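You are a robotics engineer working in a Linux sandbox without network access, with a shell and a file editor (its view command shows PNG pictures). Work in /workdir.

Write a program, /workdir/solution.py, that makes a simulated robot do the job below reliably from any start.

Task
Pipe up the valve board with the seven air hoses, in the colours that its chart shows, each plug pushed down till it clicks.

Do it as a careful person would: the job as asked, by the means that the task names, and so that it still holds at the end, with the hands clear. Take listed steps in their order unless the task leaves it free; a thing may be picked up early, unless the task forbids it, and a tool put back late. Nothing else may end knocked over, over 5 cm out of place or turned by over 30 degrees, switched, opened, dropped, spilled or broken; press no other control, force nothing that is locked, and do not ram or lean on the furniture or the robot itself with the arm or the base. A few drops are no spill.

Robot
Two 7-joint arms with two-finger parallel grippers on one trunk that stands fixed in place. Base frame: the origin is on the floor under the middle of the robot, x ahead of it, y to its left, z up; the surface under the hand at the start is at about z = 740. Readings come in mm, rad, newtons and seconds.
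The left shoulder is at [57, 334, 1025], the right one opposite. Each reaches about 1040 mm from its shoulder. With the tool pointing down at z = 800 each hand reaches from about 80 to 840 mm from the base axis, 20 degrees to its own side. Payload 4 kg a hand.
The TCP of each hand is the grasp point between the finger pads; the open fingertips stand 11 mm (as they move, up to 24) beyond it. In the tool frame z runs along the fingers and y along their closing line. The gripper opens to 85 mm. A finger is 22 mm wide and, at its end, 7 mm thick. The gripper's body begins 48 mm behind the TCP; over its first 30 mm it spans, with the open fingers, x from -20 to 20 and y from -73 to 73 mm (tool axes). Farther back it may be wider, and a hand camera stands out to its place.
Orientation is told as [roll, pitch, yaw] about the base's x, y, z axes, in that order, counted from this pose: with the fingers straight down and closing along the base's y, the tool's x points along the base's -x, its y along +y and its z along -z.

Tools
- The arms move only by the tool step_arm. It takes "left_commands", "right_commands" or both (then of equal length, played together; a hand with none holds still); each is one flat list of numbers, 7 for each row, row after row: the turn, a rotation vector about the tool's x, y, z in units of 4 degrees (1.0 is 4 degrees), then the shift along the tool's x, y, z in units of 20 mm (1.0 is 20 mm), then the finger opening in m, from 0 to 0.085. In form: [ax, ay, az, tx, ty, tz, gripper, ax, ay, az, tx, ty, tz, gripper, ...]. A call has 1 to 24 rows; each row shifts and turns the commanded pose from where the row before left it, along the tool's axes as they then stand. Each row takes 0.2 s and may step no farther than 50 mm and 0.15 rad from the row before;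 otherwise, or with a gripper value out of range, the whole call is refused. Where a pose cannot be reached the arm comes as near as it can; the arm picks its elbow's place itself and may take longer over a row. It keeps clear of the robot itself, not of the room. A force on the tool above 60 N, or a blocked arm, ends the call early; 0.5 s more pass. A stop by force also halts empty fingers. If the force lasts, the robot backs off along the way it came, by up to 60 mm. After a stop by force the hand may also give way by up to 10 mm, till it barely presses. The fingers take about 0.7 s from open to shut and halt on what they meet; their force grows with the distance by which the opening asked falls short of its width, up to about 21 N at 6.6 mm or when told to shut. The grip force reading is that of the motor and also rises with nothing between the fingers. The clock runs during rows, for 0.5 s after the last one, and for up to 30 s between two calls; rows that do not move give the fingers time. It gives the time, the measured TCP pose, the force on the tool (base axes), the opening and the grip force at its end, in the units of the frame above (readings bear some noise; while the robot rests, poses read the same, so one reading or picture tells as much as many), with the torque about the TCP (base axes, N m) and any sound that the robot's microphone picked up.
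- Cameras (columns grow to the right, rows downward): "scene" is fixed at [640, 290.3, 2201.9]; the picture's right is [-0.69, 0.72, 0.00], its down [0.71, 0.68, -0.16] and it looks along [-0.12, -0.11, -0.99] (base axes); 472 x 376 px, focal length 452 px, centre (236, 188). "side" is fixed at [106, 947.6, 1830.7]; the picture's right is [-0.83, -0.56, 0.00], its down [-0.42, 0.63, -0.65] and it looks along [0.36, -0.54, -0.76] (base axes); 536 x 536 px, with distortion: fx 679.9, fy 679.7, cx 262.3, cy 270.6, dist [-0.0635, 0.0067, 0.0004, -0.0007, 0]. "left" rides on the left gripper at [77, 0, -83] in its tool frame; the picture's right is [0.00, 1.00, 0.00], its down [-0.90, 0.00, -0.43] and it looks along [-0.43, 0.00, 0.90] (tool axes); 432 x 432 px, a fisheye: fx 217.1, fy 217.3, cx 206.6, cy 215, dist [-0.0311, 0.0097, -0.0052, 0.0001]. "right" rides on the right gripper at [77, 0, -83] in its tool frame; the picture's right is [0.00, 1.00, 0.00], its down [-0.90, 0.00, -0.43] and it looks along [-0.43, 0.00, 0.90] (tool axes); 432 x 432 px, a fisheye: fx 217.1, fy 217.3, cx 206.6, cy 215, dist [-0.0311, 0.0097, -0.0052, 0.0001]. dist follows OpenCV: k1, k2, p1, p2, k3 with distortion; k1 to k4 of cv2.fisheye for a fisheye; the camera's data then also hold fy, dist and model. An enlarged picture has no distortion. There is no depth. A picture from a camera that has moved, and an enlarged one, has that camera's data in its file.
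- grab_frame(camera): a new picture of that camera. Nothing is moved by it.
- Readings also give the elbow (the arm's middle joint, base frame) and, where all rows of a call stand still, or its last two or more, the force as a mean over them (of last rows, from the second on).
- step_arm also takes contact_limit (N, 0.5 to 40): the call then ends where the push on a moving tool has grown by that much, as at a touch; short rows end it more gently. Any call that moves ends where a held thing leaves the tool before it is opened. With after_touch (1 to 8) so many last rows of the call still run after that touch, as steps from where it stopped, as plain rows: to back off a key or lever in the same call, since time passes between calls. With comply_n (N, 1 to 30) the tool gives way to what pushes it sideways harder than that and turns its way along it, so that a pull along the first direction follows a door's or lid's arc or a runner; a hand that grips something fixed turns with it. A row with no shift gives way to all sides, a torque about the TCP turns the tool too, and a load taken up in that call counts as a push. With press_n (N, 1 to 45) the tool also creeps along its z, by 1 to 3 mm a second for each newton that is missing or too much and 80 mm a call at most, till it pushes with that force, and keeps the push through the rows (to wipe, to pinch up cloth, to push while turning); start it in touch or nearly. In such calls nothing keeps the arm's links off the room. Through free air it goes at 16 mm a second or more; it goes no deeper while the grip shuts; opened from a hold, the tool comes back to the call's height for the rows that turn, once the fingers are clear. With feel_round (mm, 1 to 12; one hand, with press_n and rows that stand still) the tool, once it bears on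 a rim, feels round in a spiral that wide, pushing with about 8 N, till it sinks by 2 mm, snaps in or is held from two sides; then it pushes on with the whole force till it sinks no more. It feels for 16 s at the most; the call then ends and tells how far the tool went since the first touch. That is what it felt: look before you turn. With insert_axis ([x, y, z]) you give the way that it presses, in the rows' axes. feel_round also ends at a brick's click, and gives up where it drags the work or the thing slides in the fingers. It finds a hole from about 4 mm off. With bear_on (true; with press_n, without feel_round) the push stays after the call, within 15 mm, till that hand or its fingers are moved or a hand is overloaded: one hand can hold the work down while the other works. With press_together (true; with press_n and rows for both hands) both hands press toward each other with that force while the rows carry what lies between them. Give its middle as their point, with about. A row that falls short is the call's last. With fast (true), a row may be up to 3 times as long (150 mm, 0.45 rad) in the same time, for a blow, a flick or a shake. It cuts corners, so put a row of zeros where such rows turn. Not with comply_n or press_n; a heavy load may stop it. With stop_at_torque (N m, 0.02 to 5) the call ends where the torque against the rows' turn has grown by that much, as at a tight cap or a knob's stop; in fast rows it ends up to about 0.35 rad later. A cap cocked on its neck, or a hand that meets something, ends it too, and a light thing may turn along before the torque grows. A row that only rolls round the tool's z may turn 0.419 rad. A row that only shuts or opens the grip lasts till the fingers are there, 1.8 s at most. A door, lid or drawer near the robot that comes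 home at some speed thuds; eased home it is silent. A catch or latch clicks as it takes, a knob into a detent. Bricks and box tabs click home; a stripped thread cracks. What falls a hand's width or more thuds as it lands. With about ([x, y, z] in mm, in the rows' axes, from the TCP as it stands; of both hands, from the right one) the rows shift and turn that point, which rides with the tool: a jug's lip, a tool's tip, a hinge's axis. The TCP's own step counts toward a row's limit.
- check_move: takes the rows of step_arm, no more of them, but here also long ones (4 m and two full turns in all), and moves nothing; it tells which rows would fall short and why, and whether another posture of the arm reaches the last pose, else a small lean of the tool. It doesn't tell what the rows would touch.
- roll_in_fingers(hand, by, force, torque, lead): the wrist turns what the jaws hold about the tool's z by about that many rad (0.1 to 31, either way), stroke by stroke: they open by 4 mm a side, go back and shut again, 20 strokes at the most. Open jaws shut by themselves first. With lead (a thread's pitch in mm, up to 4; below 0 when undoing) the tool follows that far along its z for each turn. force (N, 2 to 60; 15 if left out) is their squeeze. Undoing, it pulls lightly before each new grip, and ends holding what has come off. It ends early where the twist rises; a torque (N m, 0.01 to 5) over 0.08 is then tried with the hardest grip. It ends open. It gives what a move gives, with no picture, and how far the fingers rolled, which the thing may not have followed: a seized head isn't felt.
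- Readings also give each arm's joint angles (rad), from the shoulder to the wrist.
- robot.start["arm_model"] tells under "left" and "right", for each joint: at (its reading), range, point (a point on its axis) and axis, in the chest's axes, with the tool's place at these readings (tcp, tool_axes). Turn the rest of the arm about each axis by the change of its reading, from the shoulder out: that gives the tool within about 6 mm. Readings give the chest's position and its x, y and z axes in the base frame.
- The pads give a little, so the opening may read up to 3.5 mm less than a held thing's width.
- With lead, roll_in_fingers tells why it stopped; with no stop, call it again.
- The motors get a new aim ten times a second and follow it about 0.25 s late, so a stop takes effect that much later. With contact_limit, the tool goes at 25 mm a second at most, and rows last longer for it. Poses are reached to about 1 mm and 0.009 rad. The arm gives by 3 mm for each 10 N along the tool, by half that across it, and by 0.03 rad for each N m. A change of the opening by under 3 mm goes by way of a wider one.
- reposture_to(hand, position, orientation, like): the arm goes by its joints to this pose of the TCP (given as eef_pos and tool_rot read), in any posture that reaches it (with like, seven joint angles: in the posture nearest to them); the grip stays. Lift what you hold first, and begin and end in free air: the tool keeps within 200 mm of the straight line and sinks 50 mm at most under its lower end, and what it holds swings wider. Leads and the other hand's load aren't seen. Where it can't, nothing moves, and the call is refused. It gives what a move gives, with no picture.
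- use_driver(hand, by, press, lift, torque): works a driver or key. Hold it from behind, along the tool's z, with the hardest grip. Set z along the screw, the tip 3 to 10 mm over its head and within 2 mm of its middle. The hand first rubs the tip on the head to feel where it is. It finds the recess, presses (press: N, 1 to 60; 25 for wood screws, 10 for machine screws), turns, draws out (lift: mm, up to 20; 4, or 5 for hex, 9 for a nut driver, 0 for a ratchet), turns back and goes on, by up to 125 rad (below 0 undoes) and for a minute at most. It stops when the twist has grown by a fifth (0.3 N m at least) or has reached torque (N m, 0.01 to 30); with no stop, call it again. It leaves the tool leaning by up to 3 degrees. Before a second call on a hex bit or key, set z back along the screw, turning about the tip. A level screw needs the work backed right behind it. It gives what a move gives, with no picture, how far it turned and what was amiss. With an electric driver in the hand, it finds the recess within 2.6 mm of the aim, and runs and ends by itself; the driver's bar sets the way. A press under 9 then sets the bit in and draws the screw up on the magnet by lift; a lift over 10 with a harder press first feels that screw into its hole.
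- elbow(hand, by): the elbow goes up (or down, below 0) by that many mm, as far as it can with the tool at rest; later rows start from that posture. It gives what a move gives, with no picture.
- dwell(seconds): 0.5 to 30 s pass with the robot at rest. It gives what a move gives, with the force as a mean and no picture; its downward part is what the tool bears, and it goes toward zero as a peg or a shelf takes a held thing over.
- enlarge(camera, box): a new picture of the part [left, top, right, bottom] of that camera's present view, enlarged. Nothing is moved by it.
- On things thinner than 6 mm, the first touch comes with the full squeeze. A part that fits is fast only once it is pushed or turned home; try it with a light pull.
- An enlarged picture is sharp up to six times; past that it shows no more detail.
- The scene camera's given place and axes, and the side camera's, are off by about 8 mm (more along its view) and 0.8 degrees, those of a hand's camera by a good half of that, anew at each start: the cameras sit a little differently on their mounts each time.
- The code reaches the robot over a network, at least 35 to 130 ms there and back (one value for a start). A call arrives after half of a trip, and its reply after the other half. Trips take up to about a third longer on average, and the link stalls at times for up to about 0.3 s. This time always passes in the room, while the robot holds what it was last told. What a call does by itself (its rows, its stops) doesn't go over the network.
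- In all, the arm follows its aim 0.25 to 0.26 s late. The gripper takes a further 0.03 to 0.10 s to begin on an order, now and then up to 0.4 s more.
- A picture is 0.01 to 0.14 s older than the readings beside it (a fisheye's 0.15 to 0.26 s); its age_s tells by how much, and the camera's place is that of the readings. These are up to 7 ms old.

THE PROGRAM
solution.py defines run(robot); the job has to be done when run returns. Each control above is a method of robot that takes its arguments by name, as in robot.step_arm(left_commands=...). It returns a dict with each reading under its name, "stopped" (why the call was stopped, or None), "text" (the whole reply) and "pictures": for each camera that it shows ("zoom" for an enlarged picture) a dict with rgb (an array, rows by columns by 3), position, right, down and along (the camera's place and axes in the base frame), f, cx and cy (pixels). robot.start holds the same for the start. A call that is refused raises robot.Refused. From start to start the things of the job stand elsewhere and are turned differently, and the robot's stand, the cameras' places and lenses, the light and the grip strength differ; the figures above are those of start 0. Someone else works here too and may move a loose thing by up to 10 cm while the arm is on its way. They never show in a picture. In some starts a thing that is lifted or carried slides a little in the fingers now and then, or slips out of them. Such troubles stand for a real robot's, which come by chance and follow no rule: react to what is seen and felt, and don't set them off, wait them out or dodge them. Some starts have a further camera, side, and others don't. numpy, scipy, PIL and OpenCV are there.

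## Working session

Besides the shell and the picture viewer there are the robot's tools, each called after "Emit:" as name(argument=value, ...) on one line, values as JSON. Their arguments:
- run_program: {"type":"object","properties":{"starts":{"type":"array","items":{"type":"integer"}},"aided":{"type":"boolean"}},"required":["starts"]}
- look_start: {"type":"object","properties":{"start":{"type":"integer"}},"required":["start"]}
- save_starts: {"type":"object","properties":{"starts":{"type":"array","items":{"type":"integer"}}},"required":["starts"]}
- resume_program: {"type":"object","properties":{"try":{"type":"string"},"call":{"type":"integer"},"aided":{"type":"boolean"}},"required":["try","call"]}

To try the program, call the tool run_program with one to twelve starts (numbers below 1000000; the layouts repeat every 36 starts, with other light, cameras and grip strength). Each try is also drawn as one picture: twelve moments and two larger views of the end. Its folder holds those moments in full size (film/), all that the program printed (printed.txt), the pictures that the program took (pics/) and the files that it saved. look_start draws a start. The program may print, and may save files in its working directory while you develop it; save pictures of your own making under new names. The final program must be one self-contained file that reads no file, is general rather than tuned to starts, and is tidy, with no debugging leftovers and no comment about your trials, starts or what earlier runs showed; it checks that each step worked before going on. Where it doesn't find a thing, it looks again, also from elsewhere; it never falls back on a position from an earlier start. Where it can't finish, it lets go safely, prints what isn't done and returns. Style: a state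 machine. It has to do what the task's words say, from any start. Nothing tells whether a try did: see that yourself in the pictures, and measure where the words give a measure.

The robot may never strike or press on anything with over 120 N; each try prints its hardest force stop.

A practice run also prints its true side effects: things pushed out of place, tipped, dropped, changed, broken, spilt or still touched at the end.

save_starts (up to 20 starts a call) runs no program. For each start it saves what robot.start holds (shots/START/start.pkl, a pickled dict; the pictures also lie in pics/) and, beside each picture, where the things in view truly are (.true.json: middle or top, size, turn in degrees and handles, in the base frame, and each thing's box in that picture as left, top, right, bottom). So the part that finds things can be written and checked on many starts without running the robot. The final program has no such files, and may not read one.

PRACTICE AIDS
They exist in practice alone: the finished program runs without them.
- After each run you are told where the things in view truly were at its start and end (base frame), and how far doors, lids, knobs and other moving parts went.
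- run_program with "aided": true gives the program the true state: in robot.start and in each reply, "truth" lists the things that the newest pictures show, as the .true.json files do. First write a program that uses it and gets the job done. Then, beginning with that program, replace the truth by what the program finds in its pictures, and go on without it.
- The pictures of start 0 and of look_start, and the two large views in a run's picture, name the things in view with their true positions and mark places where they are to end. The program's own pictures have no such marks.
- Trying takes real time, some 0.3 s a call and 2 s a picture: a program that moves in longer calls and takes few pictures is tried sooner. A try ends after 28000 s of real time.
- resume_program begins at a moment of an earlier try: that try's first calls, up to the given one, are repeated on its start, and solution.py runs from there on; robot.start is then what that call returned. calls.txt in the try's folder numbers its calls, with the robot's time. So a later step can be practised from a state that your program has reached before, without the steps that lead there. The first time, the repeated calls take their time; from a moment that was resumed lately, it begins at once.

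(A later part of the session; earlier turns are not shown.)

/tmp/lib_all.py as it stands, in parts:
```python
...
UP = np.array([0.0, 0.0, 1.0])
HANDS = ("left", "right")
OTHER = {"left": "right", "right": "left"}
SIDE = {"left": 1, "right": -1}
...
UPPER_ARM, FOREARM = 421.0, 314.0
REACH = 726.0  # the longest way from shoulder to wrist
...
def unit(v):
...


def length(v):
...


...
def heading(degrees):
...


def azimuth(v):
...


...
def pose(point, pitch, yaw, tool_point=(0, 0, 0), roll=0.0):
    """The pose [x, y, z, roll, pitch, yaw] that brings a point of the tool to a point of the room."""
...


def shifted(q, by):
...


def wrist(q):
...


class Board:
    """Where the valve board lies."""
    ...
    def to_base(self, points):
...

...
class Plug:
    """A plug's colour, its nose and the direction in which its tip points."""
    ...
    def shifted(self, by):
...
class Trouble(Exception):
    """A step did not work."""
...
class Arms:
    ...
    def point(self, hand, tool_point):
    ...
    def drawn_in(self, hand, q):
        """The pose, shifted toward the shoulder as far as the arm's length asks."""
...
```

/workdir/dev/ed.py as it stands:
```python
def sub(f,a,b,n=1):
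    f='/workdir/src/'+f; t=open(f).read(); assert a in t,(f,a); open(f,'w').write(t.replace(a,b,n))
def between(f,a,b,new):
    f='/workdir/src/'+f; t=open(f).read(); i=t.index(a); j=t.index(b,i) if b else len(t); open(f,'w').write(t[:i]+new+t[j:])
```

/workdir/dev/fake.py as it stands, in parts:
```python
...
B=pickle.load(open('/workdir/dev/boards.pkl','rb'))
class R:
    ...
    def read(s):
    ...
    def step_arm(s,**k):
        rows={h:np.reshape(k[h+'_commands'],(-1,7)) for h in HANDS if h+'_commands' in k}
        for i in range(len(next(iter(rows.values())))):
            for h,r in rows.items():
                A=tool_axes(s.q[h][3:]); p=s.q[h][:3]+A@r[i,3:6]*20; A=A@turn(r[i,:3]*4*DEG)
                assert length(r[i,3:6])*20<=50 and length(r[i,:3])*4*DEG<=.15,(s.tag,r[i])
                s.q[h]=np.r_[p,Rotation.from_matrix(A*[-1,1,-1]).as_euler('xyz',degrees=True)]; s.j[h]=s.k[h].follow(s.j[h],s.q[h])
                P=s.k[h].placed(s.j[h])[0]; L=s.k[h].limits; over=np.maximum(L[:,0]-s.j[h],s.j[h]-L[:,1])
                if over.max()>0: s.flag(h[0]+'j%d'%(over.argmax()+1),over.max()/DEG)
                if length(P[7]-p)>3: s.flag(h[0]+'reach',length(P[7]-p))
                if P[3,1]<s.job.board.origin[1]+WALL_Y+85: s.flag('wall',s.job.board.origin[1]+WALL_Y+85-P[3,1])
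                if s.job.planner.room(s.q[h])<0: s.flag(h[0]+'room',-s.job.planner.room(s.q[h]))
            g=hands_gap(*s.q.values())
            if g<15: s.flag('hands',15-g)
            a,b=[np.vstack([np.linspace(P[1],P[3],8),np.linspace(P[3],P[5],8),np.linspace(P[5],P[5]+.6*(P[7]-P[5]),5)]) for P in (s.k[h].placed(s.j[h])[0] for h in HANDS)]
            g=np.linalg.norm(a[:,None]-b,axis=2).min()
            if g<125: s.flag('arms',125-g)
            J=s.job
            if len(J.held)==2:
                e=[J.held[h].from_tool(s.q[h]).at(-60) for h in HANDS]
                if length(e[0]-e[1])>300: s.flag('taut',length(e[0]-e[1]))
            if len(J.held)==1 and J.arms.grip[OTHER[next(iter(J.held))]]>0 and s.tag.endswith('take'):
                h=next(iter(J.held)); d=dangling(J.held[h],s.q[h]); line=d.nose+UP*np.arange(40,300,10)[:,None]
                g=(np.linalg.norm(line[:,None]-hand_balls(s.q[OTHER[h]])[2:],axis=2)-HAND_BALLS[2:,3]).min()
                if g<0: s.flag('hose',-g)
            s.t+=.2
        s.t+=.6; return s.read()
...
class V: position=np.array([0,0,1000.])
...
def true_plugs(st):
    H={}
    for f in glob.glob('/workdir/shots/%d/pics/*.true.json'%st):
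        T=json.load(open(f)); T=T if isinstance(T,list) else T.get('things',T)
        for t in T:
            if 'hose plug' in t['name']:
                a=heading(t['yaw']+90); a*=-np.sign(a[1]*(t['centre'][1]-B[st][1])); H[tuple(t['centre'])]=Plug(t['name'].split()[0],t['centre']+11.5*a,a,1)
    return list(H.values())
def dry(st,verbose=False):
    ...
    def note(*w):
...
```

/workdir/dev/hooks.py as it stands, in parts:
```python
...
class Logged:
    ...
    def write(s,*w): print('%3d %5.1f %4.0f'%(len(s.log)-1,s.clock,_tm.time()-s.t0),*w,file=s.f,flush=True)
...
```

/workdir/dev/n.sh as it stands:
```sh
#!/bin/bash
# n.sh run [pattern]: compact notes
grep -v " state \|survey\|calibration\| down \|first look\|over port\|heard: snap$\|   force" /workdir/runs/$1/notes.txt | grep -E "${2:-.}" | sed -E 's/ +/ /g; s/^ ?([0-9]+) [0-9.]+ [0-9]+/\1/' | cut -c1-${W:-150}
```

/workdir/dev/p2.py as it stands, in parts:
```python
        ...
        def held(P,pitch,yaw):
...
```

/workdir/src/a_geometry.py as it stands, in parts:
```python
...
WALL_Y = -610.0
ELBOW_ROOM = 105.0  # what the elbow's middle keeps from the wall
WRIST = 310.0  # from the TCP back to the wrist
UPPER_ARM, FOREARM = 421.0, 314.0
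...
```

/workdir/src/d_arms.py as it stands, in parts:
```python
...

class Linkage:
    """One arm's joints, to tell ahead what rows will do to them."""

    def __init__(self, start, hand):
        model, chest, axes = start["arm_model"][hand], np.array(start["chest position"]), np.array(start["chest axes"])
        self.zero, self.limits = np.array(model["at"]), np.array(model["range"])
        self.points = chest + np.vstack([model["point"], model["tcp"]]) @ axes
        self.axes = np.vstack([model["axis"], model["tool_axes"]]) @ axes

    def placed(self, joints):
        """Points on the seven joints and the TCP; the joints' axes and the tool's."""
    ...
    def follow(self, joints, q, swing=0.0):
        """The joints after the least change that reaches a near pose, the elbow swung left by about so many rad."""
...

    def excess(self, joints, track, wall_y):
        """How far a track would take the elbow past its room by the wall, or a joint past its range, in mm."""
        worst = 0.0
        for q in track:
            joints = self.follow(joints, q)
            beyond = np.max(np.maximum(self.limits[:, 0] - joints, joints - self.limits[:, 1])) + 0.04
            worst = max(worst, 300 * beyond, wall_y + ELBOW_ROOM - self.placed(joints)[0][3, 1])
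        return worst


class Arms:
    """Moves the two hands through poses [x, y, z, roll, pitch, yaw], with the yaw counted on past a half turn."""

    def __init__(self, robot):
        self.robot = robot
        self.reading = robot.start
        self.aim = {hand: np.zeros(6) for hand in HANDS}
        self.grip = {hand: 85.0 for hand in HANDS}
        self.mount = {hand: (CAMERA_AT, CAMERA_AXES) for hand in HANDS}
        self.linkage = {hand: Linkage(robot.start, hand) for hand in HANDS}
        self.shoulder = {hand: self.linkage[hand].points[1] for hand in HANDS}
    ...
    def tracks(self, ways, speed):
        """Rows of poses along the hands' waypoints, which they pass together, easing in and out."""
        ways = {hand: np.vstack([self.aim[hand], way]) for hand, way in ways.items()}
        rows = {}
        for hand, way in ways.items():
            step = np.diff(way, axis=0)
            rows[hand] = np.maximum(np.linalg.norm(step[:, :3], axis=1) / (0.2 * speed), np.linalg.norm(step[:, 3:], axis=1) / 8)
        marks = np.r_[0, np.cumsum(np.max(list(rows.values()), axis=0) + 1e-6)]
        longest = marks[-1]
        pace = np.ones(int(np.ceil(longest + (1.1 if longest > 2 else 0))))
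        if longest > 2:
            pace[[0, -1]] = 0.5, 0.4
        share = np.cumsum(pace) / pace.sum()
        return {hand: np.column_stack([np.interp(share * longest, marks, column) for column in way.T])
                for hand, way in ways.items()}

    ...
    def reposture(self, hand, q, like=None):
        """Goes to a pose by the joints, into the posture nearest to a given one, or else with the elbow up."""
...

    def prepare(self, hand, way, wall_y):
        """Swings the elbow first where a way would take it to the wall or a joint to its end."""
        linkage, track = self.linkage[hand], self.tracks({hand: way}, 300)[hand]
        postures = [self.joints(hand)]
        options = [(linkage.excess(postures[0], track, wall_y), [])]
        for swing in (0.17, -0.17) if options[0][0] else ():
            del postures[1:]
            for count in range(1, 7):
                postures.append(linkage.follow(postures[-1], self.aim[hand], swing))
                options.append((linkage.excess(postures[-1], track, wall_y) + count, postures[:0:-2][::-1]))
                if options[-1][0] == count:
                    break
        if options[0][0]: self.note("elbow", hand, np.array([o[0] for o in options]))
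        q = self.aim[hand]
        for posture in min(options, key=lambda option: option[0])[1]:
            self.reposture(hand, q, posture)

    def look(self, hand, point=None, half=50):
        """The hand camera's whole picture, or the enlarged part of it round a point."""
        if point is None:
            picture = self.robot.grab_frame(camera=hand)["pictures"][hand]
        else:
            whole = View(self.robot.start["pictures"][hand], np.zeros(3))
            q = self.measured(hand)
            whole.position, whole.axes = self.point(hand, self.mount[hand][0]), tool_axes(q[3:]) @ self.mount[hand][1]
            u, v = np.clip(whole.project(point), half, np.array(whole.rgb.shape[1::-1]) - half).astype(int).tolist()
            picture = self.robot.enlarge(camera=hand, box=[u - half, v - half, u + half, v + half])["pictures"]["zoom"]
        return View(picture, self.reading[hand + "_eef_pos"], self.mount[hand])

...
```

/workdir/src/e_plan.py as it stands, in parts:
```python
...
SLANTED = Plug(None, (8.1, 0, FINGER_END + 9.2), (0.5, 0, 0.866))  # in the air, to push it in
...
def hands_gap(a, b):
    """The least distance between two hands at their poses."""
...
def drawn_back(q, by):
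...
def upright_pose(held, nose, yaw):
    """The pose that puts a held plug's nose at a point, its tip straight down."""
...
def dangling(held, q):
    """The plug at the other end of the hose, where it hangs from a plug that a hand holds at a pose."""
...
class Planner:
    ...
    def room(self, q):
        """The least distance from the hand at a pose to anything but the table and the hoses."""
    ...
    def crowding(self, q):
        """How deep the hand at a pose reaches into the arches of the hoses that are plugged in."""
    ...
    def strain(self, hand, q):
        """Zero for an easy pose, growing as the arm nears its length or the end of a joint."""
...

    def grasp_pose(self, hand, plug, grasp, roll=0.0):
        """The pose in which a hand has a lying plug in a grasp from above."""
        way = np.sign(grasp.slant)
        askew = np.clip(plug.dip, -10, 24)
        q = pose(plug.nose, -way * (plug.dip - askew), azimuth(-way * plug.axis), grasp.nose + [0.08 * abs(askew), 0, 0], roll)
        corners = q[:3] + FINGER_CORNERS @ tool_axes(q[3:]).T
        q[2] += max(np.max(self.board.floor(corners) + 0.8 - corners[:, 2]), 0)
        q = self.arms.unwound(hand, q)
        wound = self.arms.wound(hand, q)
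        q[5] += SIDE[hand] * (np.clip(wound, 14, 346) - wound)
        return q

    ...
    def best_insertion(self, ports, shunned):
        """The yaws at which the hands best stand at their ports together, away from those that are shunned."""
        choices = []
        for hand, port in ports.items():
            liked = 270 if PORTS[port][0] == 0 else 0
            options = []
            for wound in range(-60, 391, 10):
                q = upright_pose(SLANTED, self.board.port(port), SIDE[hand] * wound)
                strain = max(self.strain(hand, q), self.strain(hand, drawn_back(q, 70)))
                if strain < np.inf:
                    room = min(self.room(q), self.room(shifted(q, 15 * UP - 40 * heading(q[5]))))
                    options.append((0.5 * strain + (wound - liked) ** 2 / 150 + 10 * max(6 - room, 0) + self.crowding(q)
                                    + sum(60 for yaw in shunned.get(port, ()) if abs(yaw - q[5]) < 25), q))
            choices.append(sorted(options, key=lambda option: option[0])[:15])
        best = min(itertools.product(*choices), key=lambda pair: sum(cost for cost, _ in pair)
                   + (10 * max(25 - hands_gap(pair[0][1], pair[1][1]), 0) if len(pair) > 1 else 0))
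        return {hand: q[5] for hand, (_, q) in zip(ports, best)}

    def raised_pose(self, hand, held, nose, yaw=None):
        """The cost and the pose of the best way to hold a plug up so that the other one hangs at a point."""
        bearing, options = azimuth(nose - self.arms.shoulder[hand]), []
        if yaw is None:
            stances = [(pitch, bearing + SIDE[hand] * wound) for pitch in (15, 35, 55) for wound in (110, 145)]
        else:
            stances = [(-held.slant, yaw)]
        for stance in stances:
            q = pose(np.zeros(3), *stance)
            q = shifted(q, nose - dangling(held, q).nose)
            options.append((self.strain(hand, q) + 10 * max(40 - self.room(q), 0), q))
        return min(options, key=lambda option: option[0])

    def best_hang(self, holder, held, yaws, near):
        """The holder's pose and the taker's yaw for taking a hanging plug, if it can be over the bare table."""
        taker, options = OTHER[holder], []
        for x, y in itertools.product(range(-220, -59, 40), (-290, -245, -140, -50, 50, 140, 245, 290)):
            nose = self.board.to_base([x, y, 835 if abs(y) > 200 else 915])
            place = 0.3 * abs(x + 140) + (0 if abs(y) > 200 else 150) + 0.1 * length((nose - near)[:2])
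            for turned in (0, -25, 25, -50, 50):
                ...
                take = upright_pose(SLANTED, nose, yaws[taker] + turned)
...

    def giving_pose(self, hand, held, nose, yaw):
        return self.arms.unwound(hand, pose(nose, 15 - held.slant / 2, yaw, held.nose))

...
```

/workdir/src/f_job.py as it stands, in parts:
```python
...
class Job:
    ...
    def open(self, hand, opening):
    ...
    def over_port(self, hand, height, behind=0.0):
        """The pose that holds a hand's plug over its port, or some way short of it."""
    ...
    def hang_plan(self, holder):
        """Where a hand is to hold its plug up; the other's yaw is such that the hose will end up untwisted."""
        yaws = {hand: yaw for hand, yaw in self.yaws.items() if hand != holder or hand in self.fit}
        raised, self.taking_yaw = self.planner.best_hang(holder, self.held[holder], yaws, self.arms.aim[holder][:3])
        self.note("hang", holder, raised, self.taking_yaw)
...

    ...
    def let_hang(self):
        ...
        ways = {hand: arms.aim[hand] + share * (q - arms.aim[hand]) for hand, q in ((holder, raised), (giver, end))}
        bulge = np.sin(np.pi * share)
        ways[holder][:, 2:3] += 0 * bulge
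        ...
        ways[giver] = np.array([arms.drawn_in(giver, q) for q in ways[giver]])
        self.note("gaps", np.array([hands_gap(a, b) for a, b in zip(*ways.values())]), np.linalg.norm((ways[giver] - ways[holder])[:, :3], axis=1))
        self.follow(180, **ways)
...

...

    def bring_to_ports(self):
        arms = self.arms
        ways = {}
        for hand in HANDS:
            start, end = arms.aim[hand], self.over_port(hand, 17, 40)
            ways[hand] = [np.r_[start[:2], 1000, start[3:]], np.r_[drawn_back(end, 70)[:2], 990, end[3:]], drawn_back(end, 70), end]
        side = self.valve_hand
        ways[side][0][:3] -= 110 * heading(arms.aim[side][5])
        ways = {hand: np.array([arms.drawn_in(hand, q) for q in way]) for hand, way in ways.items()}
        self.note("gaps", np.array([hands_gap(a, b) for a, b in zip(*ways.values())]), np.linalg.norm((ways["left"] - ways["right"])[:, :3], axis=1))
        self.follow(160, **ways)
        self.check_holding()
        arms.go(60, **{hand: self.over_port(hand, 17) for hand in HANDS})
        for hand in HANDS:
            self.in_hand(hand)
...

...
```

View /workdir/start0/pics/000_side.png

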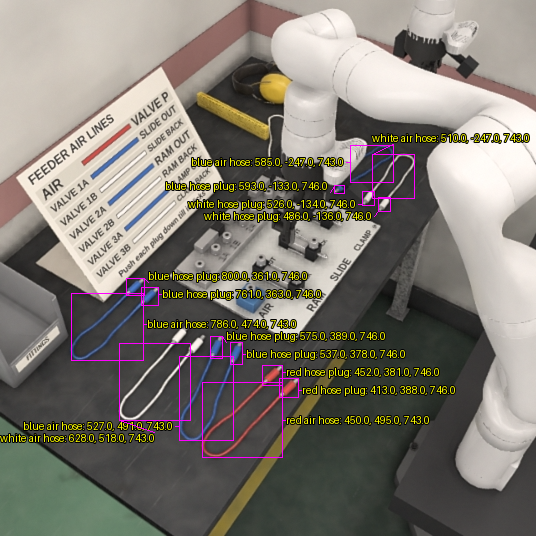

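```bash
cd /workdir && cat > /tmp/e.py <<'E'
from ed import *
sub('e_plan.py',"stances = [(-held.slant, yaw)]","stances = [(-held.slant - lean, yaw) for lean in (20, 35, 50)]")
sub('e_plan.py',"0.1 * length((nose - near)[:2])","0.3 * length((nose - near)[:2])")
between('f_job.py',"        bulge = np.sin(np.pi * share)","        self.note(\"gaps\", np.array([hands_gap(a, b) for a, b in zip(*ways.values())]), np.linalg.norm((ways[giver]",
'''        ways[giver][:, :3] += 190 * np.sin(np.pi * share) * unit(0.6 * heading(raised[5]) + [0, SIDE[giver], 0])
        ways[giver][:, 4] = np.clip(ways[giver][:, 4], -30, 30)
        ways[giver] = np.array([arms.drawn_in(giver, q) for q in ways[giver]])
''')
between('f_job.py',"    def bring_to_ports(self):","        self.note(\"gaps\", np.array([hands_gap(a, b) for a, b in zip(*ways.values())]), np.linalg.norm((ways[\"left\"]",
'''    def bring_to_ports(self):
        """Brings the hands level, so that the hose stands as an arch between them, and then down to the ports."""
        arms, low = self.arms, self.valve_hand
        high = OTHER[low]
        ends = {hand: self.over_port(hand, 17, 40) for hand in HANDS}
        above = {hand: np.r_[drawn_back(q, 70)[:2], 990, q[3:]] for hand, q in ends.items()}
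        apart = (above[low] - above[high])[:3]
        start = arms.aim[high]
        level = np.r_[(start[:2] + above[high][:2]) / 2, 1010, above[high][3:]]
        ways = {high: [(2 * start + level) / 3, level]}
        ways[low] = [np.r_[ways[high][0][:2] + 170 * unit(apart)[:2], 930, arms.aim[low][3:]], np.r_[level[:3] + apart, above[low][3:]]]
        ways = {hand: np.array([arms.drawn_in(hand, q) for q in [*way, above[hand], drawn_back(ends[hand], 70), ends[hand]]])
                for hand, way in ways.items()}
''')
E
PYTHONPATH=dev python3 /tmp/e.py && cd dev && python3 - <<'E'
t=open('fake.py').read()
t=t.replace("    return list(H.values())","""    P=list(H.values()); b=Board(*B[st]); rg=np.random.default_rng(st)
    for c,side,n in (('blue',1,2),('blue',-1,1),('white',1,1),('white',-1,2),('red',1,1)):
        Q=[p for p in P if p.colour==c and side*(p.nose[1]-B[st][1])>0]; P=[p for p in P if p not in Q]
        Q=[p for i,p in enumerate(Q) if all(length(p.nose-o.nose)>5 for o in Q[:i])]
        while len(Q)<2*n:
            x=rg.uniform(-260,30); Q+=[Plug(c,b.to_base([x+d,side*250,746.5]),heading(-side*90+rg.uniform(-12,12)),1) for d in (0,40)]
        P+=Q
    return P""")
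t=t.replace("if s.job.planner.room(s.q[h])<0:","if s.job.planner.room(s.q[h])<0 and not s.tag.endswith(('insert','release')):")
open('fake.py','w').write(t)
E
python3 fake.py 13 line hang; (python3 fake.py 0,1,2,3,4,5 & python3 fake.py 6,7,8,9,10,11; wait)
```

```text
    next_line line {'left': '2A', 'right': 'RAM OUT'} {'left': np.float64(270.0), 'right': np.float64(0.0)}
   2A hang hang left [ 538.  285. 1237.    0.   35.  142.] 25.0
   2A let_hang hang right [ 444.  279. 1174.    0.  -50.   25.] 295.0
   2A next_line line {'right': '2B', 'left': 'RAM BACK'} {'right': np.float64(-270.0), 'left': np.float64(40.0)}
   2B hang hang right [ 530. -150. 1237.    0.   35. -126.] 15.0
   2B let_hang hang left [ 419. -205. 1177.    0.  -80.   15.] -295.0
   2B next_line line {'left': '1B', 'right': 'SLIDE BACK'} {'left': np.float64(270.0), 'right': np.float64(0.0)}
   1B hang hang left [ 538.  285. 1237.    0.   35.  142.] 25.0
   1B let_hang hang right [ 444.  279. 1174.    0.  -50.   25.] 295.0
   1B next_line line {'right': '3A', 'left': 'CLAMP OUT'} {'right': np.float64(-270.0), 'left': np.float64(0.0)}
   3A hang hang right [ 530. -150. 1237.    0.   35. -126.] 0.0
   3A let_hang hang left [ 437. -181. 1174.    0.  -50.    0.] -270.0
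   3A next_line line {'left': '1A', 'right': 'SLIDE OUT'} {'left': np.float64(270.0), 'right': np.float64(0.0)}
   1A hang hang left [ 538.  285. 1237.    0.   35.  142.] 25.0
   1A let_hang hang right [ 444.  279. 1174.    0.  -50.   25.] 295.0
   1A next_line line {'right': '3B', 'left': 'CLAMP BACK'} {'right': np.float64(-270.0), 'left': np.float64(0.0)}
   3B hang hang right [ 533. -197. 1237.    0.   35. -131.] 0.0
   3B let_hang hang left [ 426. -226. 1176.    0.  -65.    0.] -270.0
   3B next_line line {'left': 'P', 'right': 'AIR'} {'left': np.float64(270.0), 'right': np.float64(0.0)}
   P hang hang left [ 538.  285. 1237.    0.   35.  142.] 25.0
   P let_hang hang right [ 444.  279. 1174.    0.  -50.   25.] 295.0
All seven hoses are plugged in.
13 [648.  64.] t386 cpu7 rep0 2A bring_to_ports taut 306; 2B let_hang arms 63; 2B take arms 66; 2B take hands 6; 2B bring_to_ports arms 62; 2B bring_to_ports taut 310; 1B bring_to_ports taut 302; 3A bring_to_ports taut 304; 1A bring_to_ports taut 302; 3B bring_to_ports taut 308; P bring_to_ports taut 304
All seven hoses are plugged in.
0 [696. 112.] t387 cpu6 rep0 2A bring_to_ports taut 312; 2B let_hang arms 18; 2B take arms 27; 2B bring_to_ports arms 24; 2B bring_to_ports taut 301; 1B bring_to_ports taut 307; 3A take arms 8; 3A bring_to_ports arms 4; 3A bring_to_ports taut 304; 1A bring_to_ports taut 306; 3B take arms 18; 3B bring_to_ports arms 11; 3B bring_to_ports taut 303; P bring_to_ports taut 309
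All seven hoses are plugged in.
1 [752. 112.] t401 cpu7 rep0 2A let_hang arms 55; 2A take arms 65; 2A bring_to_ports arms 63; 2A bring_to_ports taut 315; 2A insert arms 9; 2A release arms 1; 2B let_hang arms 52; 2B take arms 77; 2B take hands 37; 2B bring_to_ports arms 70; 2B bring_to_ports taut 310; 1B take arms 7; 1B bring_to_ports arms 9; 1B bring_to_ports taut 307; 3A bring_to_ports taut 304; 1A bring_to_ports taut 306; 3B bring_to_ports taut 303; P bring_to_ports taut 312
All seven hoses are plugged in.
2 [700.  64.] t388 cpu7 rep0 2A bring_to_ports taut 306; 2B bring_to_ports taut 301; 1B bring_to_ports taut 302; 3A bring_to_ports taut 304; 1A bring_to_ports taut 302; 3B bring_to_ports taut 303; P bring_to_ports taut 304
All seven hoses are plugged in.
3 [656. -88.] t387 cpu7 rep0 2A bring_to_ports taut 305; 2B bring_to_ports taut 324; 1B bring_to_ports taut 302; 3A bring_to_ports taut 310; 1A bring_to_ports taut 302; 3B bring_to_ports taut 309; P bring_to_ports taut 303
All seven hoses are plugged in.
4 [604. -40.] t386 cpu7 rep1 2A bring_to_ports taut 311; 2B bring_to_ports taut 306; 1B bring_to_ports taut 302; 3A take arms 17; 3A bring_to_ports taut 312; 1A bring_to_ports taut 305; 3B take arms 90; 3B let_hang arms 115; 3B bring_to_ports arms 115; 3B bring_to_ports taut 312; 3B insert arms 80; 3B release arms 77; P bring_to_ports taut 303
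All seven hoses are plugged in.
5 [604.  12.] t382 cpu7 rep0 2A let_hang arms 17; 2A take arms 13; 2A bring_to_ports arms 9; 2A bring_to_ports taut 310; 2B let_hang arms 31; 2B take arms 43; 2B bring_to_ports arms 29; 2B bring_to_ports taut 310; 1B bring_to_ports taut 301; 3A bring_to_ports taut 309; 1A let_hang arms 14; 1A take arms 10; 1A bring_to_ports taut 307; 3B bring_to_ports taut 309; P bring_to_ports taut 309
All seven hoses are plugged in.
6 [700.  60.] t387 cpu6 rep0 2A bring_to_ports taut 306; 2B bring_to_ports taut 301; 1B bring_to_ports taut 302; 3A bring_to_ports taut 304; 1A bring_to_ports taut 302; 3B bring_to_ports taut 303; P bring_to_ports taut 304
All seven hoses are plugged in.
7 [596.  56.] t387 cpu7 rep2 2A let_hang arms 35; 2A take arms 50; 2A bring_to_ports arms 35; 2A bring_to_ports taut 314; 2B let_hang arms 55; 2B take arms 62; 2B take hands 6; 2B bring_to_ports arms 47; 2B bring_to_ports taut 310; 1B let_hang arms 33; 1B take arms 48; 1B bring_to_ports arms 27; 1B bring_to_ports taut 309; 3A bring_to_ports taut 304; 1A let_hang arms 28; 1A take arms 44; 1A bring_to_ports arms 22; 1A bring_to_ports taut 310; 3B bring_to_ports taut 303; P take arms 18; P bring_to_ports taut 313
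All seven hoses are plugged in.
8 [596. -32.] t383 cpu7 rep1 2A bring_to_ports taut 305; 2B bring_to_ports taut 306; 1B take arms 3; 1B bring_to_ports taut 306; 3A let_hang arms 19; 3A take arms 21; 3A bring_to_ports arms 2; 3A bring_to_ports taut 312; 1A bring_to_ports taut 302; 3B let_hang arms 11; 3B take arms 6; 3B bring_to_ports taut 312; P bring_to_ports taut 303
All seven hoses are plugged in.
9 [608.  64.] t385 cpu7 rep1 2A let_hang arms 28; 2A take arms 45; 2A bring_to_ports arms 28; 2A bring_to_ports taut 314; 2B let_hang arms 46; 2B take arms 53; 2B take hands 6; 2B bring_to_ports arms 39; 2B bring_to_ports taut 310; 1B let_hang arms 27; 1B take arms 44; 1B bring_to_ports arms 22; 1B bring_to_ports taut 309; 3A let_hang arms 14; 3A take arms 16; 3A bring_to_ports arms 13; 3A bring_to_ports taut 309; 1A let_hang arms 25; 1A take arms 42; 1A bring_to_ports arms 18; 1A bring_to_ports taut 310; 3B bring_to_ports taut 303; P let_hang arms 14; P take arms 31; P bring_to_ports arms 12; P bring_to_ports taut 313
All seven hoses are plugged in.
10 [652. -36.] t386 cpu7 rep1 2A bring_to_ports taut 310; 2B bring_to_ports taut 316; 1B let_hang arms 23; 1B take arms 31; 1B bring_to_ports arms 10; 1B bring_to_ports taut 310; 3A let_hang arms 5; 3A take arms 17; 3A bring_to_ports arms 3; 3A bring_to_ports taut 312; 1A bring_to_ports taut 307; 3B let_hang arms 24; 3B take arms 27; 3B bring_to_ports arms 5; 3B bring_to_ports taut 313; P let_hang arms 107; P take arms 79; P bring_to_ports arms 95; P bring_to_ports taut 309; P insert arms 65; P release arms 62
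All seven hoses are plugged in.
11 [700.  56.] t388 cpu7 rep0 2A let_hang arms 38; 2A take arms 47; 2A bring_to_ports arms 45; 2A bring_to_ports taut 314; 2B bring_to_ports taut 306; 1B let_hang arms 39; 1B take arms 49; 1B bring_to_ports arms 40; 1B bring_to_ports taut 310; 3A bring_to_ports taut 304; 1A bring_to_ports taut 302; 3B bring_to_ports taut 303; P let_hang arms 23; P take arms 36; P bring_to_ports arms 24; P bring_to_ports taut 313
```

```bash
cd /workdir && cat > /tmp/e.py <<'E'
from ed import *
sub('e_plan.py','''    def grasp_pose(self''','''    def arm_line(self, hand, q):
        """Points along the middle of an arm at a pose, with its elbow up."""
        shoulder, end = self.arms.shoulder[hand], wrist(q)
        span, way = min(length(end - shoulder), REACH), unit(end - shoulder)
        along = (span ** 2 + UPPER_ARM ** 2 - FOREARM ** 2) / (2 * span)
        elbow = shoulder + along * way + np.sqrt(max(UPPER_ARM ** 2 - along ** 2, 0)) * unit(UP - way * way[2])
        return np.vstack([np.linspace(a, b, 6) for a, b in ((shoulder, elbow), (elbow, end), (end, (end + q[:3]) / 2))])

    def meeting(self, hand, q, other_q):
        """Zero while the two arms and hands at their poses keep well apart, growing as they near each other."""
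        gap = np.linalg.norm(self.arm_line(hand, q)[:, None] - self.arm_line(OTHER[hand], other_q), axis=2).min()
        return 1.5 * max(215 - gap, 0) + 5 * max(35 - hands_gap(q, other_q), 0)

    def grasp_pose(self''')
between('e_plan.py',"    def raised_pose(self","    def giving_pose",'''    def raised_poses(self, hand, held, nose, yaw):
        """Ways to hold a plug up so that the other one hangs at a point."""
        if held.slant < 60:
            stances = [(-held.slant - lean, yaw) for lean in (15, 30, 45)]
        else:
            bearing = azimuth(nose - self.arms.shoulder[hand])
            stances = [(pitch, bearing + SIDE[hand] * wound) for pitch in (15, 35, 55) for wound in (110, 145)]
        poses = [pose(np.zeros(3), *stance) for stance in stances]
        return [shifted(q, nose - dangling(held, q).nose) for q in poses]

    def best_hang(self, holder, held, yaws, near):
        """The holder's pose and the taker's yaw for taking a hanging plug, if it can be over the bare table."""
        taker, options = OTHER[holder], []
        for x, y in itertools.product(range(-220, -19, 40), (-290, -245, -140, -50, 50, 140, 245, 290)):
            nose = self.board.to_base([x, y, 835 if abs(y) > 200 else 915])
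            place = 0.2 * abs(x + 140) + (0 if abs(y) > 200 else 150) + 0.3 * length((nose - near)[:2])
            for turned in (0, -25, 25, -50, 50):
                take = upright_pose(SLANTED, nose, yaws[taker] + turned)
                ready = shifted(drawn_back(take, 70), -25 * heading(take[5]))
                cost = place + 0.5 * abs(turned) + max(self.strain(taker, take), self.strain(taker, ready))
                for raised in self.raised_poses(holder, held, nose, yaws[holder] + turned) if cost < np.inf else ():
                    options.append((cost + self.strain(holder, raised), raised, take, ready))
        best = (np.inf, None, None)
        for cost, raised, take, ready in sorted(options, key=lambda option: option[0]):
            if cost < best[0]:
                cost += (10 * max(15 - self.room(take), 0) + 10 * max(40 - self.room(raised), 0) + self.crowding(take)
                         + max(self.meeting(holder, raised, take), self.meeting(holder, raised, ready)))
                best = min(best, (cost, raised, take[5]), key=lambda option: option[0])
        if best[1] is None:
            raise Trouble("there is no place where both hands reach the hose")
        return best[1:]

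''')
sub('e_plan.py',"(10 * max(25 - hands_gap(pair[0][1], pair[1][1]), 0) if len(pair) > 1 else 0))","(self.meeting(next(iter(ports)), pair[0][1], pair[1][1]) if len(pair) > 1 else 0))")
sub('e_plan.py',"[:15])","[:12])")
sub('f_job.py','''        yaws = {hand: yaw for hand, yaw in self.yaws.items() if hand != holder or hand in self.fit}
''','')
sub('f_job.py',"self.held[holder], yaws, self","self.held[holder], self.yaws, self")
E
PYTHONPATH=dev python3 /tmp/e.py && cd dev && sed -i 's/e\[0\]-e\[1\])>300/e[0]-e[1])>318/; s/g<125: s.flag(.arms.,125-g)/g<135: s.flag("arms",135-g)/' fake.py && (python3 fake.py 0,1,2,3,4,5 & python3 fake.py 6,7,8,9,10,11; wait) | grep -v "^All"
```

```text
6 [700.  60.] t388 cpu5 rep0 2B let_hang arms 14
7 [596.  56.] t393 cpu6 rep2 3B let_hang arms 128; 3B take arms 110; 3B bring_to_ports arms 123; 3B insert arms 70; 3B release arms 64
8 [596. -32.] t391 cpu6 rep1 3B let_hang arms 48; 3B take arms 85; 3B bring_to_ports arms 84; 3B insert arms 14; 3B release arms 12
9 [608.  64.] t390 cpu6 rep2 3A let_hang arms 112; 3A take arms 109; 3A bring_to_ports arms 105; 3A insert arms 40; 3A release arms 36; 3B let_hang arms 98; 3B take arms 96; 3B bring_to_ports arms 120; 3B insert arms 54; 3B release arms 49
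10 [652. -36.] t392 cpu6 rep1 3B let_hang arms 99; 3B take arms 112; 3B bring_to_ports arms 109; 3B insert arms 78; 3B release arms 72; P hang lreach 12; P let_hang arms 48; P take arms 62; P bring_to_ports arms 64; P insert arms 26; P release arms 20
11 [700.  56.] t389 cpu5 rep0 
0 [696. 112.] t395 cpu6 rep3 2B let_hang arms 46; 2B take arms 75; 2B bring_to_ports arms 71; 3B take arms 30; 3B bring_to_ports arms 36
1 [752. 112.] t404 cpu6 rep1 2B take hands 29; 2B take arms 18; 2B bring_to_ports arms 3; P bring_to_ports arms 9
2 [700.  64.] t389 cpu5 rep0 
3 [656. -88.] t389 cpu6 rep0 2B bring_to_ports taut 324
4 [604. -40.] t397 cpu6 rep4 2B let_hang arms 125; 2B take arms 131; 2B bring_to_ports arms 124; 2B insert arms 15; 2B release arms 11; 3A let_hang arms 44; 3A take arms 72; 3A bring_to_ports arms 72; 3A insert arms 19; 3A release arms 20; 3B let_hang arms 48; 3B take arms 83; 3B bring_to_ports arms 83; 3B bring_to_ports rj1 0; 3B insert arms 15; 3B release arms 14
5 [604.  12.] t390 cpu6 rep2 3B let_hang arms 95; 3B take arms 123; 3B bring_to_ports arms 125; 3B insert arms 47; 3B release arms 47
```

```bash
cd /workdir && cat > /tmp/e.py <<'E'
from ed import *
between('d_arms.py',"    def excess(self","\n\nclass Arms",'''    def sweep(self, joints, track):
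        """Along a track: points on the arm's middle line at each row, and by how many rad a joint passes its range."""
        lines, beyond = [], -np.inf
        for q in track:
            joints = self.follow(joints, q)
            beyond = max(beyond, np.max(np.maximum(self.limits[:, 0] - joints, joints - self.limits[:, 1])))
            points = self.placed(joints)[0]
            lines.append(arm_line(points[1], points[3], points[5], points[7]))
        return np.array(lines), beyond
''')
sub('d_arms.py','''class Linkage:''','''def arm_line(shoulder, elbow, wrist_point, tcp):
    corners = shoulder, elbow, wrist_point, (wrist_point + tcp) / 2
    return np.vstack([np.linspace(a, b, 6) for a, b in zip(corners, corners[1:])])


def lines_gap(a, b):
    return float(np.linalg.norm(a[..., :, None, :] - b[..., None, :, :], axis=-1).min())


class Linkage:''')
between('d_arms.py',"    def prepare(self","    def look(self",'''    def prepare(self, ways, wall_y):
        """Swings the elbows first where ways would take one to the wall or the other arm, or a joint to its end."""
        tracks = self.tracks(ways, 300)
        for hand, track in tracks.items():
            linkage, other = self.linkage[hand], OTHER[hand]
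            other_lines = self.linkage[other].sweep(self.joints(other), tracks.get(other, [self.aim[other]]))[0]

            def excess(joints):
                lines, beyond = linkage.sweep(joints, track)
                return (max(300 * (beyond + 0.04), 0) + 2 * max(wall_y + ELBOW_ROOM - lines[..., 1].min(), 0)
                        + 0.5 * max(ARM_ROOM - lines_gap(lines, other_lines), 0))

            options = [(excess(self.joints(hand)), [])]
            for swing in (0.2, -0.2) if options[0][0] > 3 else ():
                postures = [self.joints(hand)]
                while len(postures) < 7 and (len(postures) < 3 or options[-1][0] < options[-2][0]):
                    postures.append(linkage.follow(postures[-1], self.aim[hand], swing))
                    options.append((excess(postures[-1]) + 2 + len(postures), postures[:0:-2][::-1]))
            if options[0][0] > 3: self.note("elbow", hand, np.array([o[0] for o in options]))
            q = self.aim[hand]
            for posture in min(options, key=lambda option: option[0])[1]:
                self.reposture(hand, q, posture)

''')
sub('a_geometry.py',"WRIST = 310.0","ARM_ROOM = 170.0  # what the two arms' middles keep from each other\nWRIST = 310.0")
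sub('e_plan.py',"        return np.vstack([np.linspace(a, b, 6) for a, b in ((shoulder, elbow), (elbow, end), (end, (end + q[:3]) / 2))])","        return arm_line(shoulder, elbow, end, q[:3])")
sub('e_plan.py',"gap = np.linalg.norm(self.arm_line(hand, q)[:, None] - self.arm_line(OTHER[hand], other_q), axis=2).min()","gap = lines_gap(self.upright_arm(hand, q), self.upright_arm(OTHER[hand], other_q))")
sub('e_plan.py',"def arm_line(self","def upright_arm(self")
sub('f_job.py','''        for hand, way in ways.items():
            self.arms.prepare(hand, [*way, *then], self.board.origin[1] + WALL_Y)
''','''        self.arms.prepare({hand: [*way, *then] for hand, way in ways.items()}, self.board.origin[1] + WALL_Y)
''')
E
PYTHONPATH=dev python3 /tmp/e.py && cd dev && (python3 fake.py 0,1,2,3,4,5 & python3 fake.py 6,7,8,9,10,11; wait) | grep -v "^All"
```

```text
6 [700.  60.] t391 cpu6 rep2 
7 [596.  56.] t396 cpu6 rep4 
8 [596. -32.] t394 cpu6 rep3 
9 [608.  64.] t393 cpu6 rep4 
10 [652. -36.] t393 cpu6 rep2 P hang lreach 12; P let_hang arms 14; P take arms 4; P bring_to_ports arms 15
11 [700.  56.] t389 cpu6 rep0 
0 [696. 112.] t393 cpu6 rep2 
1 [752. 112.] t407 cpu6 rep3 2B take hands 29; 2B take arms 18
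2 [700.  64.] t392 cpu6 rep2 
3 [656. -88.] t390 cpu6 rep1 2B bring_to_ports taut 324
4 [604. -40.] t400 cpu7 rep6 
5 [604.  12.] t393 cpu7 rep4 3B let_hang arms 35; 3B take arms 48; 3B bring_to_ports arms 47
```

```bash
cd /workdir && ./build.sh
```

```text
1346 solution.py
```

Emit:
run_program(starts=[2,13], aided=true)

```text
start 2: the program ran to its end; ended at 60 s after 33 calls; force stops 0; side effects: ah blue1 b is still touched; picture: runs/018_start2/film.png
truly, at the start (base frame, mm): red air hose middle [480.0, 415.0, 744.0]; red hose plug middle [425.0, 314.0, 746.0], turned 160.0 degrees; red hose plug middle [466.0, 305.0, 746.0], turned 161.0 degrees; blue air hose middle [532.0, 409.0, 744.0]; blue hose plug middle [514.0, 298.0, 746.0], turned -4.0 degrees; blue hose plug middle [551.0, 298.0, 746.0], turned -2.0 degrees; blue air hose middle [602.0, -318.0, 743.0]; blue hose plug middle [585.0, -205.0, 746.0], turned 178.0 degrees; blue hose plug middle [625.0, -207.0, 746.0], turned -2.0 degrees; blue air hose middle [777.0, 453.0, 743.0]; blue hose plug middle [713.0, 359.0, 746.0], turned 155.0 degrees; blue hose plug middle [750.0, 343.0, 746.0], turned -24.0 degrees; white air hose middle [476.0, -300.0, 743.0]; white hose plug middle [461.0, -187.0, 746.0], turned 177.0 degrees; white hose plug middle [501.0, -189.0, 746.0], turned 177.0 degrees; white air hose middle [619.0, 425.0, 743.0]
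truly, at the end (base frame, mm): red air hose middle [558.0, 403.0, 747.0]; red hose plug middle [471.0, 333.0, 747.0], turned -74.0 degrees; red hose plug middle [570.0, 291.0, 747.0], turned 6.0 degrees; blue air hose middle [547.0, 314.0, 1044.0]; blue hose plug middle [568.0, 307.0, 846.0], turned 146.0 degrees; blue hose plug middle [559.0, 275.0, 1225.0], turned 143.0 degrees; blue air hose middle [602.0, -318.0, 743.0]; blue hose plug middle [585.0, -205.0, 746.0], turned 178.0 degrees; blue hose plug middle [625.0, -207.0, 746.0], turned -2.0 degrees; blue air hose middle [777.0, 453.0, 743.0]; blue hose plug middle [713.0, 359.0, 746.0], turned 155.0 degrees; blue hose plug middle [750.0, 343.0, 746.0], turned -24.0 degrees; white air hose middle [476.0, -300.0, 743.0]; white hose plug middle [461.0, -187.0, 746.0], turned 177.0 degrees; white hose plug middle [501.0, -189.0, 746.0], turned 177.0 degrees; white air hose middle [619.0, 425.0, 743.0]
Not plugged in: 2A, RAM OUT, 2B, RAM BACK, 1B, SLIDE BACK, 3A, CLAMP OUT, 1A, SLIDE OUT, 3B, CLAMP BACK, P, AIR

start 13: the program ran to its end; ended at 77 s after 48 calls; force stops 0; side effects: ah blue1 a is still touched; ah blue1 is still touched; ah blue1 b does not stay where it was left; picture: runs/018_start13/film.png
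truly, at the start (base frame, mm): red air hose middle [461.0, 444.0, 743.0]; red hose plug middle [420.0, 338.0, 746.0], turned 169.0 degrees; red hose plug middle [460.0, 330.0, 746.0], turned -10.0 degrees; blue air hose middle [527.0, 450.0, 743.0]; blue hose plug middle [500.0, 340.0, 746.0], turned 176.0 degrees; blue hose plug middle [540.0, 337.0, 746.0], turned -3.0 degrees; blue air hose middle [441.0, -293.0, 744.0]; blue hose plug middle [476.0, -185.0, 746.0], turned 150.0 degrees; blue hose plug middle [518.0, -206.0, 746.0], turned 149.0 degrees; blue air hose middle [650.0, 424.0, 744.0]; blue hose plug middle [667.0, 315.0, 746.0], turned 18.0 degrees; blue hose plug middle [703.0, 320.0, 746.0], turned 20.0 degrees; white air hose middle [418.0, -316.0, 744.0]; white hose plug middle [387.0, -200.0, 746.0], turned -168.0 degrees; white hose plug middle [420.0, -210.0, 747.0], turned -155.0 degrees; white air hose middle [595.0, 420.0, 743.0]
truly, at the end (base frame, mm): red air hose middle [461.0, 444.0, 743.0]; red hose plug middle [420.0, 338.0, 746.0], turned 169.0 degrees; red hose plug middle [460.0, 330.0, 746.0], turned -10.0 degrees; blue air hose middle [392.0, 263.0, 1058.0]; blue hose plug middle [407.0, 238.0, 1161.0], turned 176.0 degrees; blue hose plug middle [390.0, 300.0, 863.0], turned -171.0 degrees; blue air hose middle [441.0, -293.0, 744.0]; blue hose plug middle [476.0, -185.0, 746.0], turned 150.0 degrees; blue hose plug middle [518.0, -206.0, 746.0], turned 149.0 degrees; blue air hose middle [650.0, 424.0, 744.0]; blue hose plug middle [667.0, 315.0, 746.0], turned 18.0 degrees; blue hose plug middle [703.0, 320.0, 746.0], turned 20.0 degrees; white air hose middle [418.0, -316.0, 744.0]; white hose plug middle [387.0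, -200.0, 746.0], turned -168.0 degrees; white hose plug middle [420.0, -210.0, 747.0], turned -155.0 degrees; white air hose middle [595.0, 420.0, 743.0]
Not plugged in: 2A, RAM OUT, 2B, RAM BACK, 1B, SLIDE BACK, 3A, CLAMP OUT, 1A, SLIDE OUT, 3B, CLAMP BACK, P, AIR
```

```bash
cd /workdir && dev/n.sh 018_start2; dev/n.sh 018_start13; python3 dev/pics.py 400 4 018_start2:27-33 018_start13:27-48
```

```text
15 line {'left': '2A', 'right': 'RAM OUT'} {'left': np.float64(270.0), 'right': np.float64(10.0)}
16 way 0 <blue [550.5 285.6 746.5] az-90 dip0 s0.81> left 0
20 second look <blue [549.9 284.4 752.2] az-93 dip-6 s0.82> | T-e [ 0.5 2.1 -5. ] tilt 90/96
26 hang left [ 550.8 283.7 1240.8 0. 35. 141.3] 35.0
33 expected <blue [522.4 304.7 834.6] az-180 dip90 s0.00>
33 taker sees <blue [500.5 290.1 839.3] az-18 dip87 s0.16>
33 TROUBLE no plug is seen to hang from the hose
15 line {'left': '2A', 'right': 'RAM OUT'} {'left': np.float64(250.0), 'right': np.float64(20.0)}
17 way 0 <blue [540.2 325.2 746.5] az-90 dip0 s0.80> left 0
21 second look <blue [539.1 326.1 747.2] az-94 dip-2 s0.96> | T-e [ 0.1 -0.5 -0.9] tilt 90/92
26 hang left [ 543.5 282.7 1237.4 0. 35. 141.4] 20.0
34 expected <blue [515.2 305.8 834.7] az-180 dip90 s0.00>
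34 taker sees <blue [557.3 285.6 820.4] az-15 dip74 s0.41>
38 taker sees <blue [562.9 293.2 820.4] az-15 dip74 s0.44> | T-e [-31.9 -12. 10.5] tilt 9/16
40 in hand right <blue [ 7.8 -0. 33.2] az-0 dip-60 sl30 s0.00> | T-e [ 12.3 0.4 -25.6] tilt 1/13
40 hang right [ 411.6 242.6 1175.7 0. -74.9 45. ] 275.0
40 gaps [195.1 207.9 229.8 226. 218.6 186.8 163.4 167.4] [320.3 283.8 272.3 269.9 265.6 260.1 265.6 295.3]
48 expected <blue [473.9 305.4 833.2] az-180 dip90 s0.00>
48 taker sees <blue [506. 226. 774.5] az-61 dip79 s0.08>
48 TROUBLE no plug is seen to hang from the hose
```

View /workdir/v/m.png

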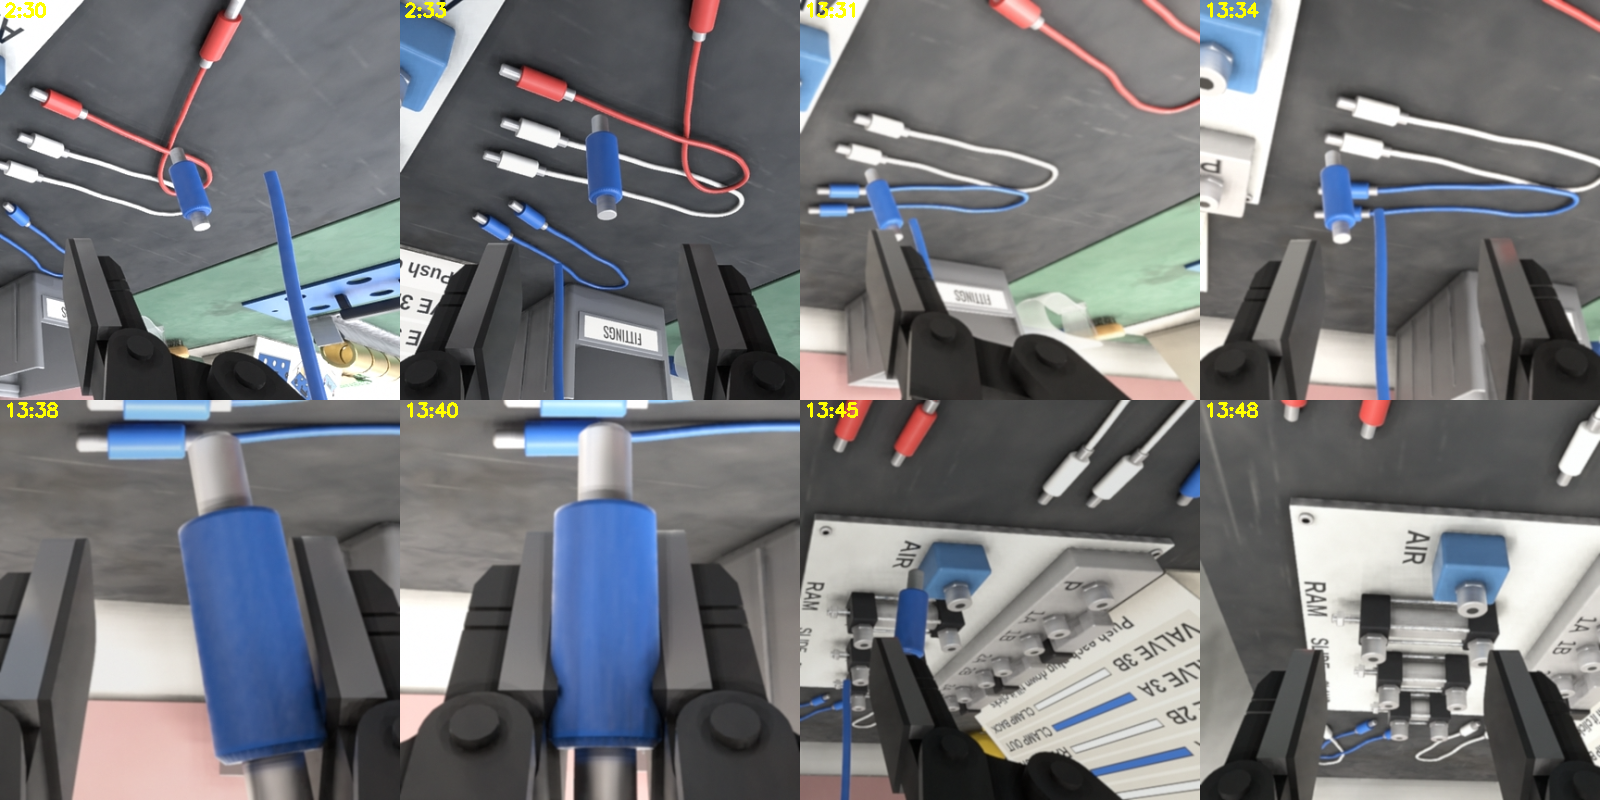

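```bash
cd /workdir && ls runs/018_start2/film/ && python3 -c "
import cv2,glob,numpy as np
f=sorted(glob.glob('runs/018_start2/film/*.png'))
ims=[cv2.imread(x) for x in f]
print([i.shape for i in ims][:14])
"; cat runs/018_start2/calls.txt | cut -c1-90 | sed -n 20,34p; python3 dev/pics.py 432 3 018_start2:16-20
```

```text
00_0s.png
01_7s.png
02_16s.png
03_16s.png
04_23s.png
05_32s.png
06_38s.png
07_44s.png
08_51s.png
09_51s.png
10_57s.png
11_60s.png
[(400, 640, 3), (400, 640, 3), (400, 640, 3), (400, 640, 3), (400, 640, 3), (400, 640, 3), (400, 640, 3), (400, 640, 3), (400, 640, 3), (400, 640, 3), (400, 640, 3), (400, 640, 3)]
20 40.4 s enlarge
21 41.4 s step_arm
22 42.2 s step_arm
23 43.1 s step_arm
24 44.3 s step_arm
25 45.7 s step_arm
26 47.2 s step_arm
27 50.7 s step_arm
28 55.4 s step_arm
29 56.5 s dwell
30 56.7 s enlarge
31 58.3 s step_arm
32 59.5 s dwell
33 59.6 s enlarge
```

View /workdir/v/m.png

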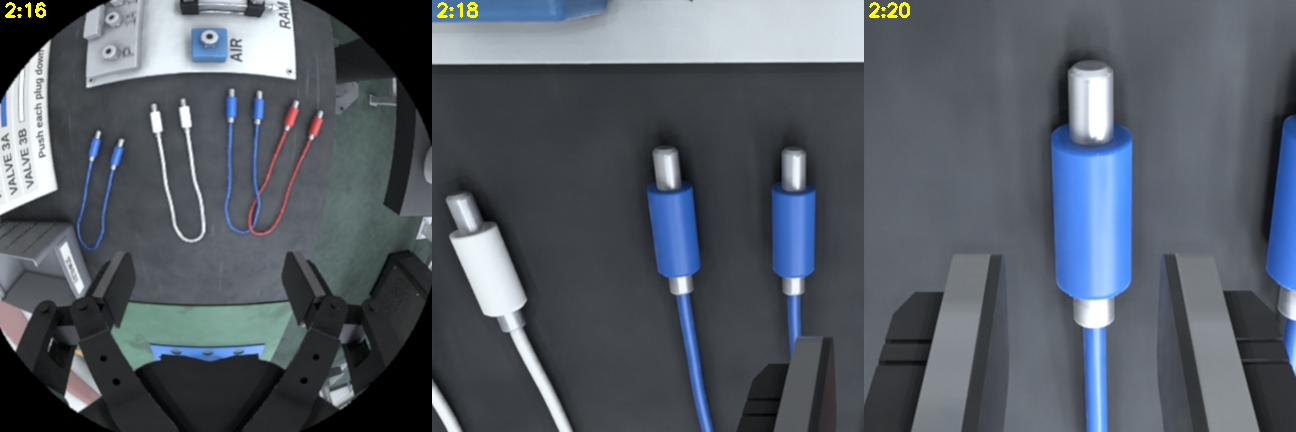

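```bash
cd /workdir && ls runs/018_start13/ runs/018_start13/film && python3 -c "
import cv2,glob,numpy as np
f=sorted(glob.glob('runs/018_start13/film/*.png'))
ims=[cv2.imread(x) for x in f[7:12]]
F=cv2.imread('runs/018_start13/film.png'); print(F.shape)
cv2.imwrite('v/m.png',np.vstack([np.hstack(ims[0:2]),np.hstack(ims[2:4])]))
"
```

```text
runs/018_start13/:
calls.txt
film
film.png
log.pkl
notes.txt
pics
printed.txt
solution.py
states.pkl

runs/018_start13/film:
00_0s.png
01_7s.png
02_16s.png
03_23s.png
04_32s.png
05_37s.png
06_47s.png
07_56s.png
08_62s.png
09_70s.png
10_76s.png
11_77s.png
(1000, 1280, 3)
```

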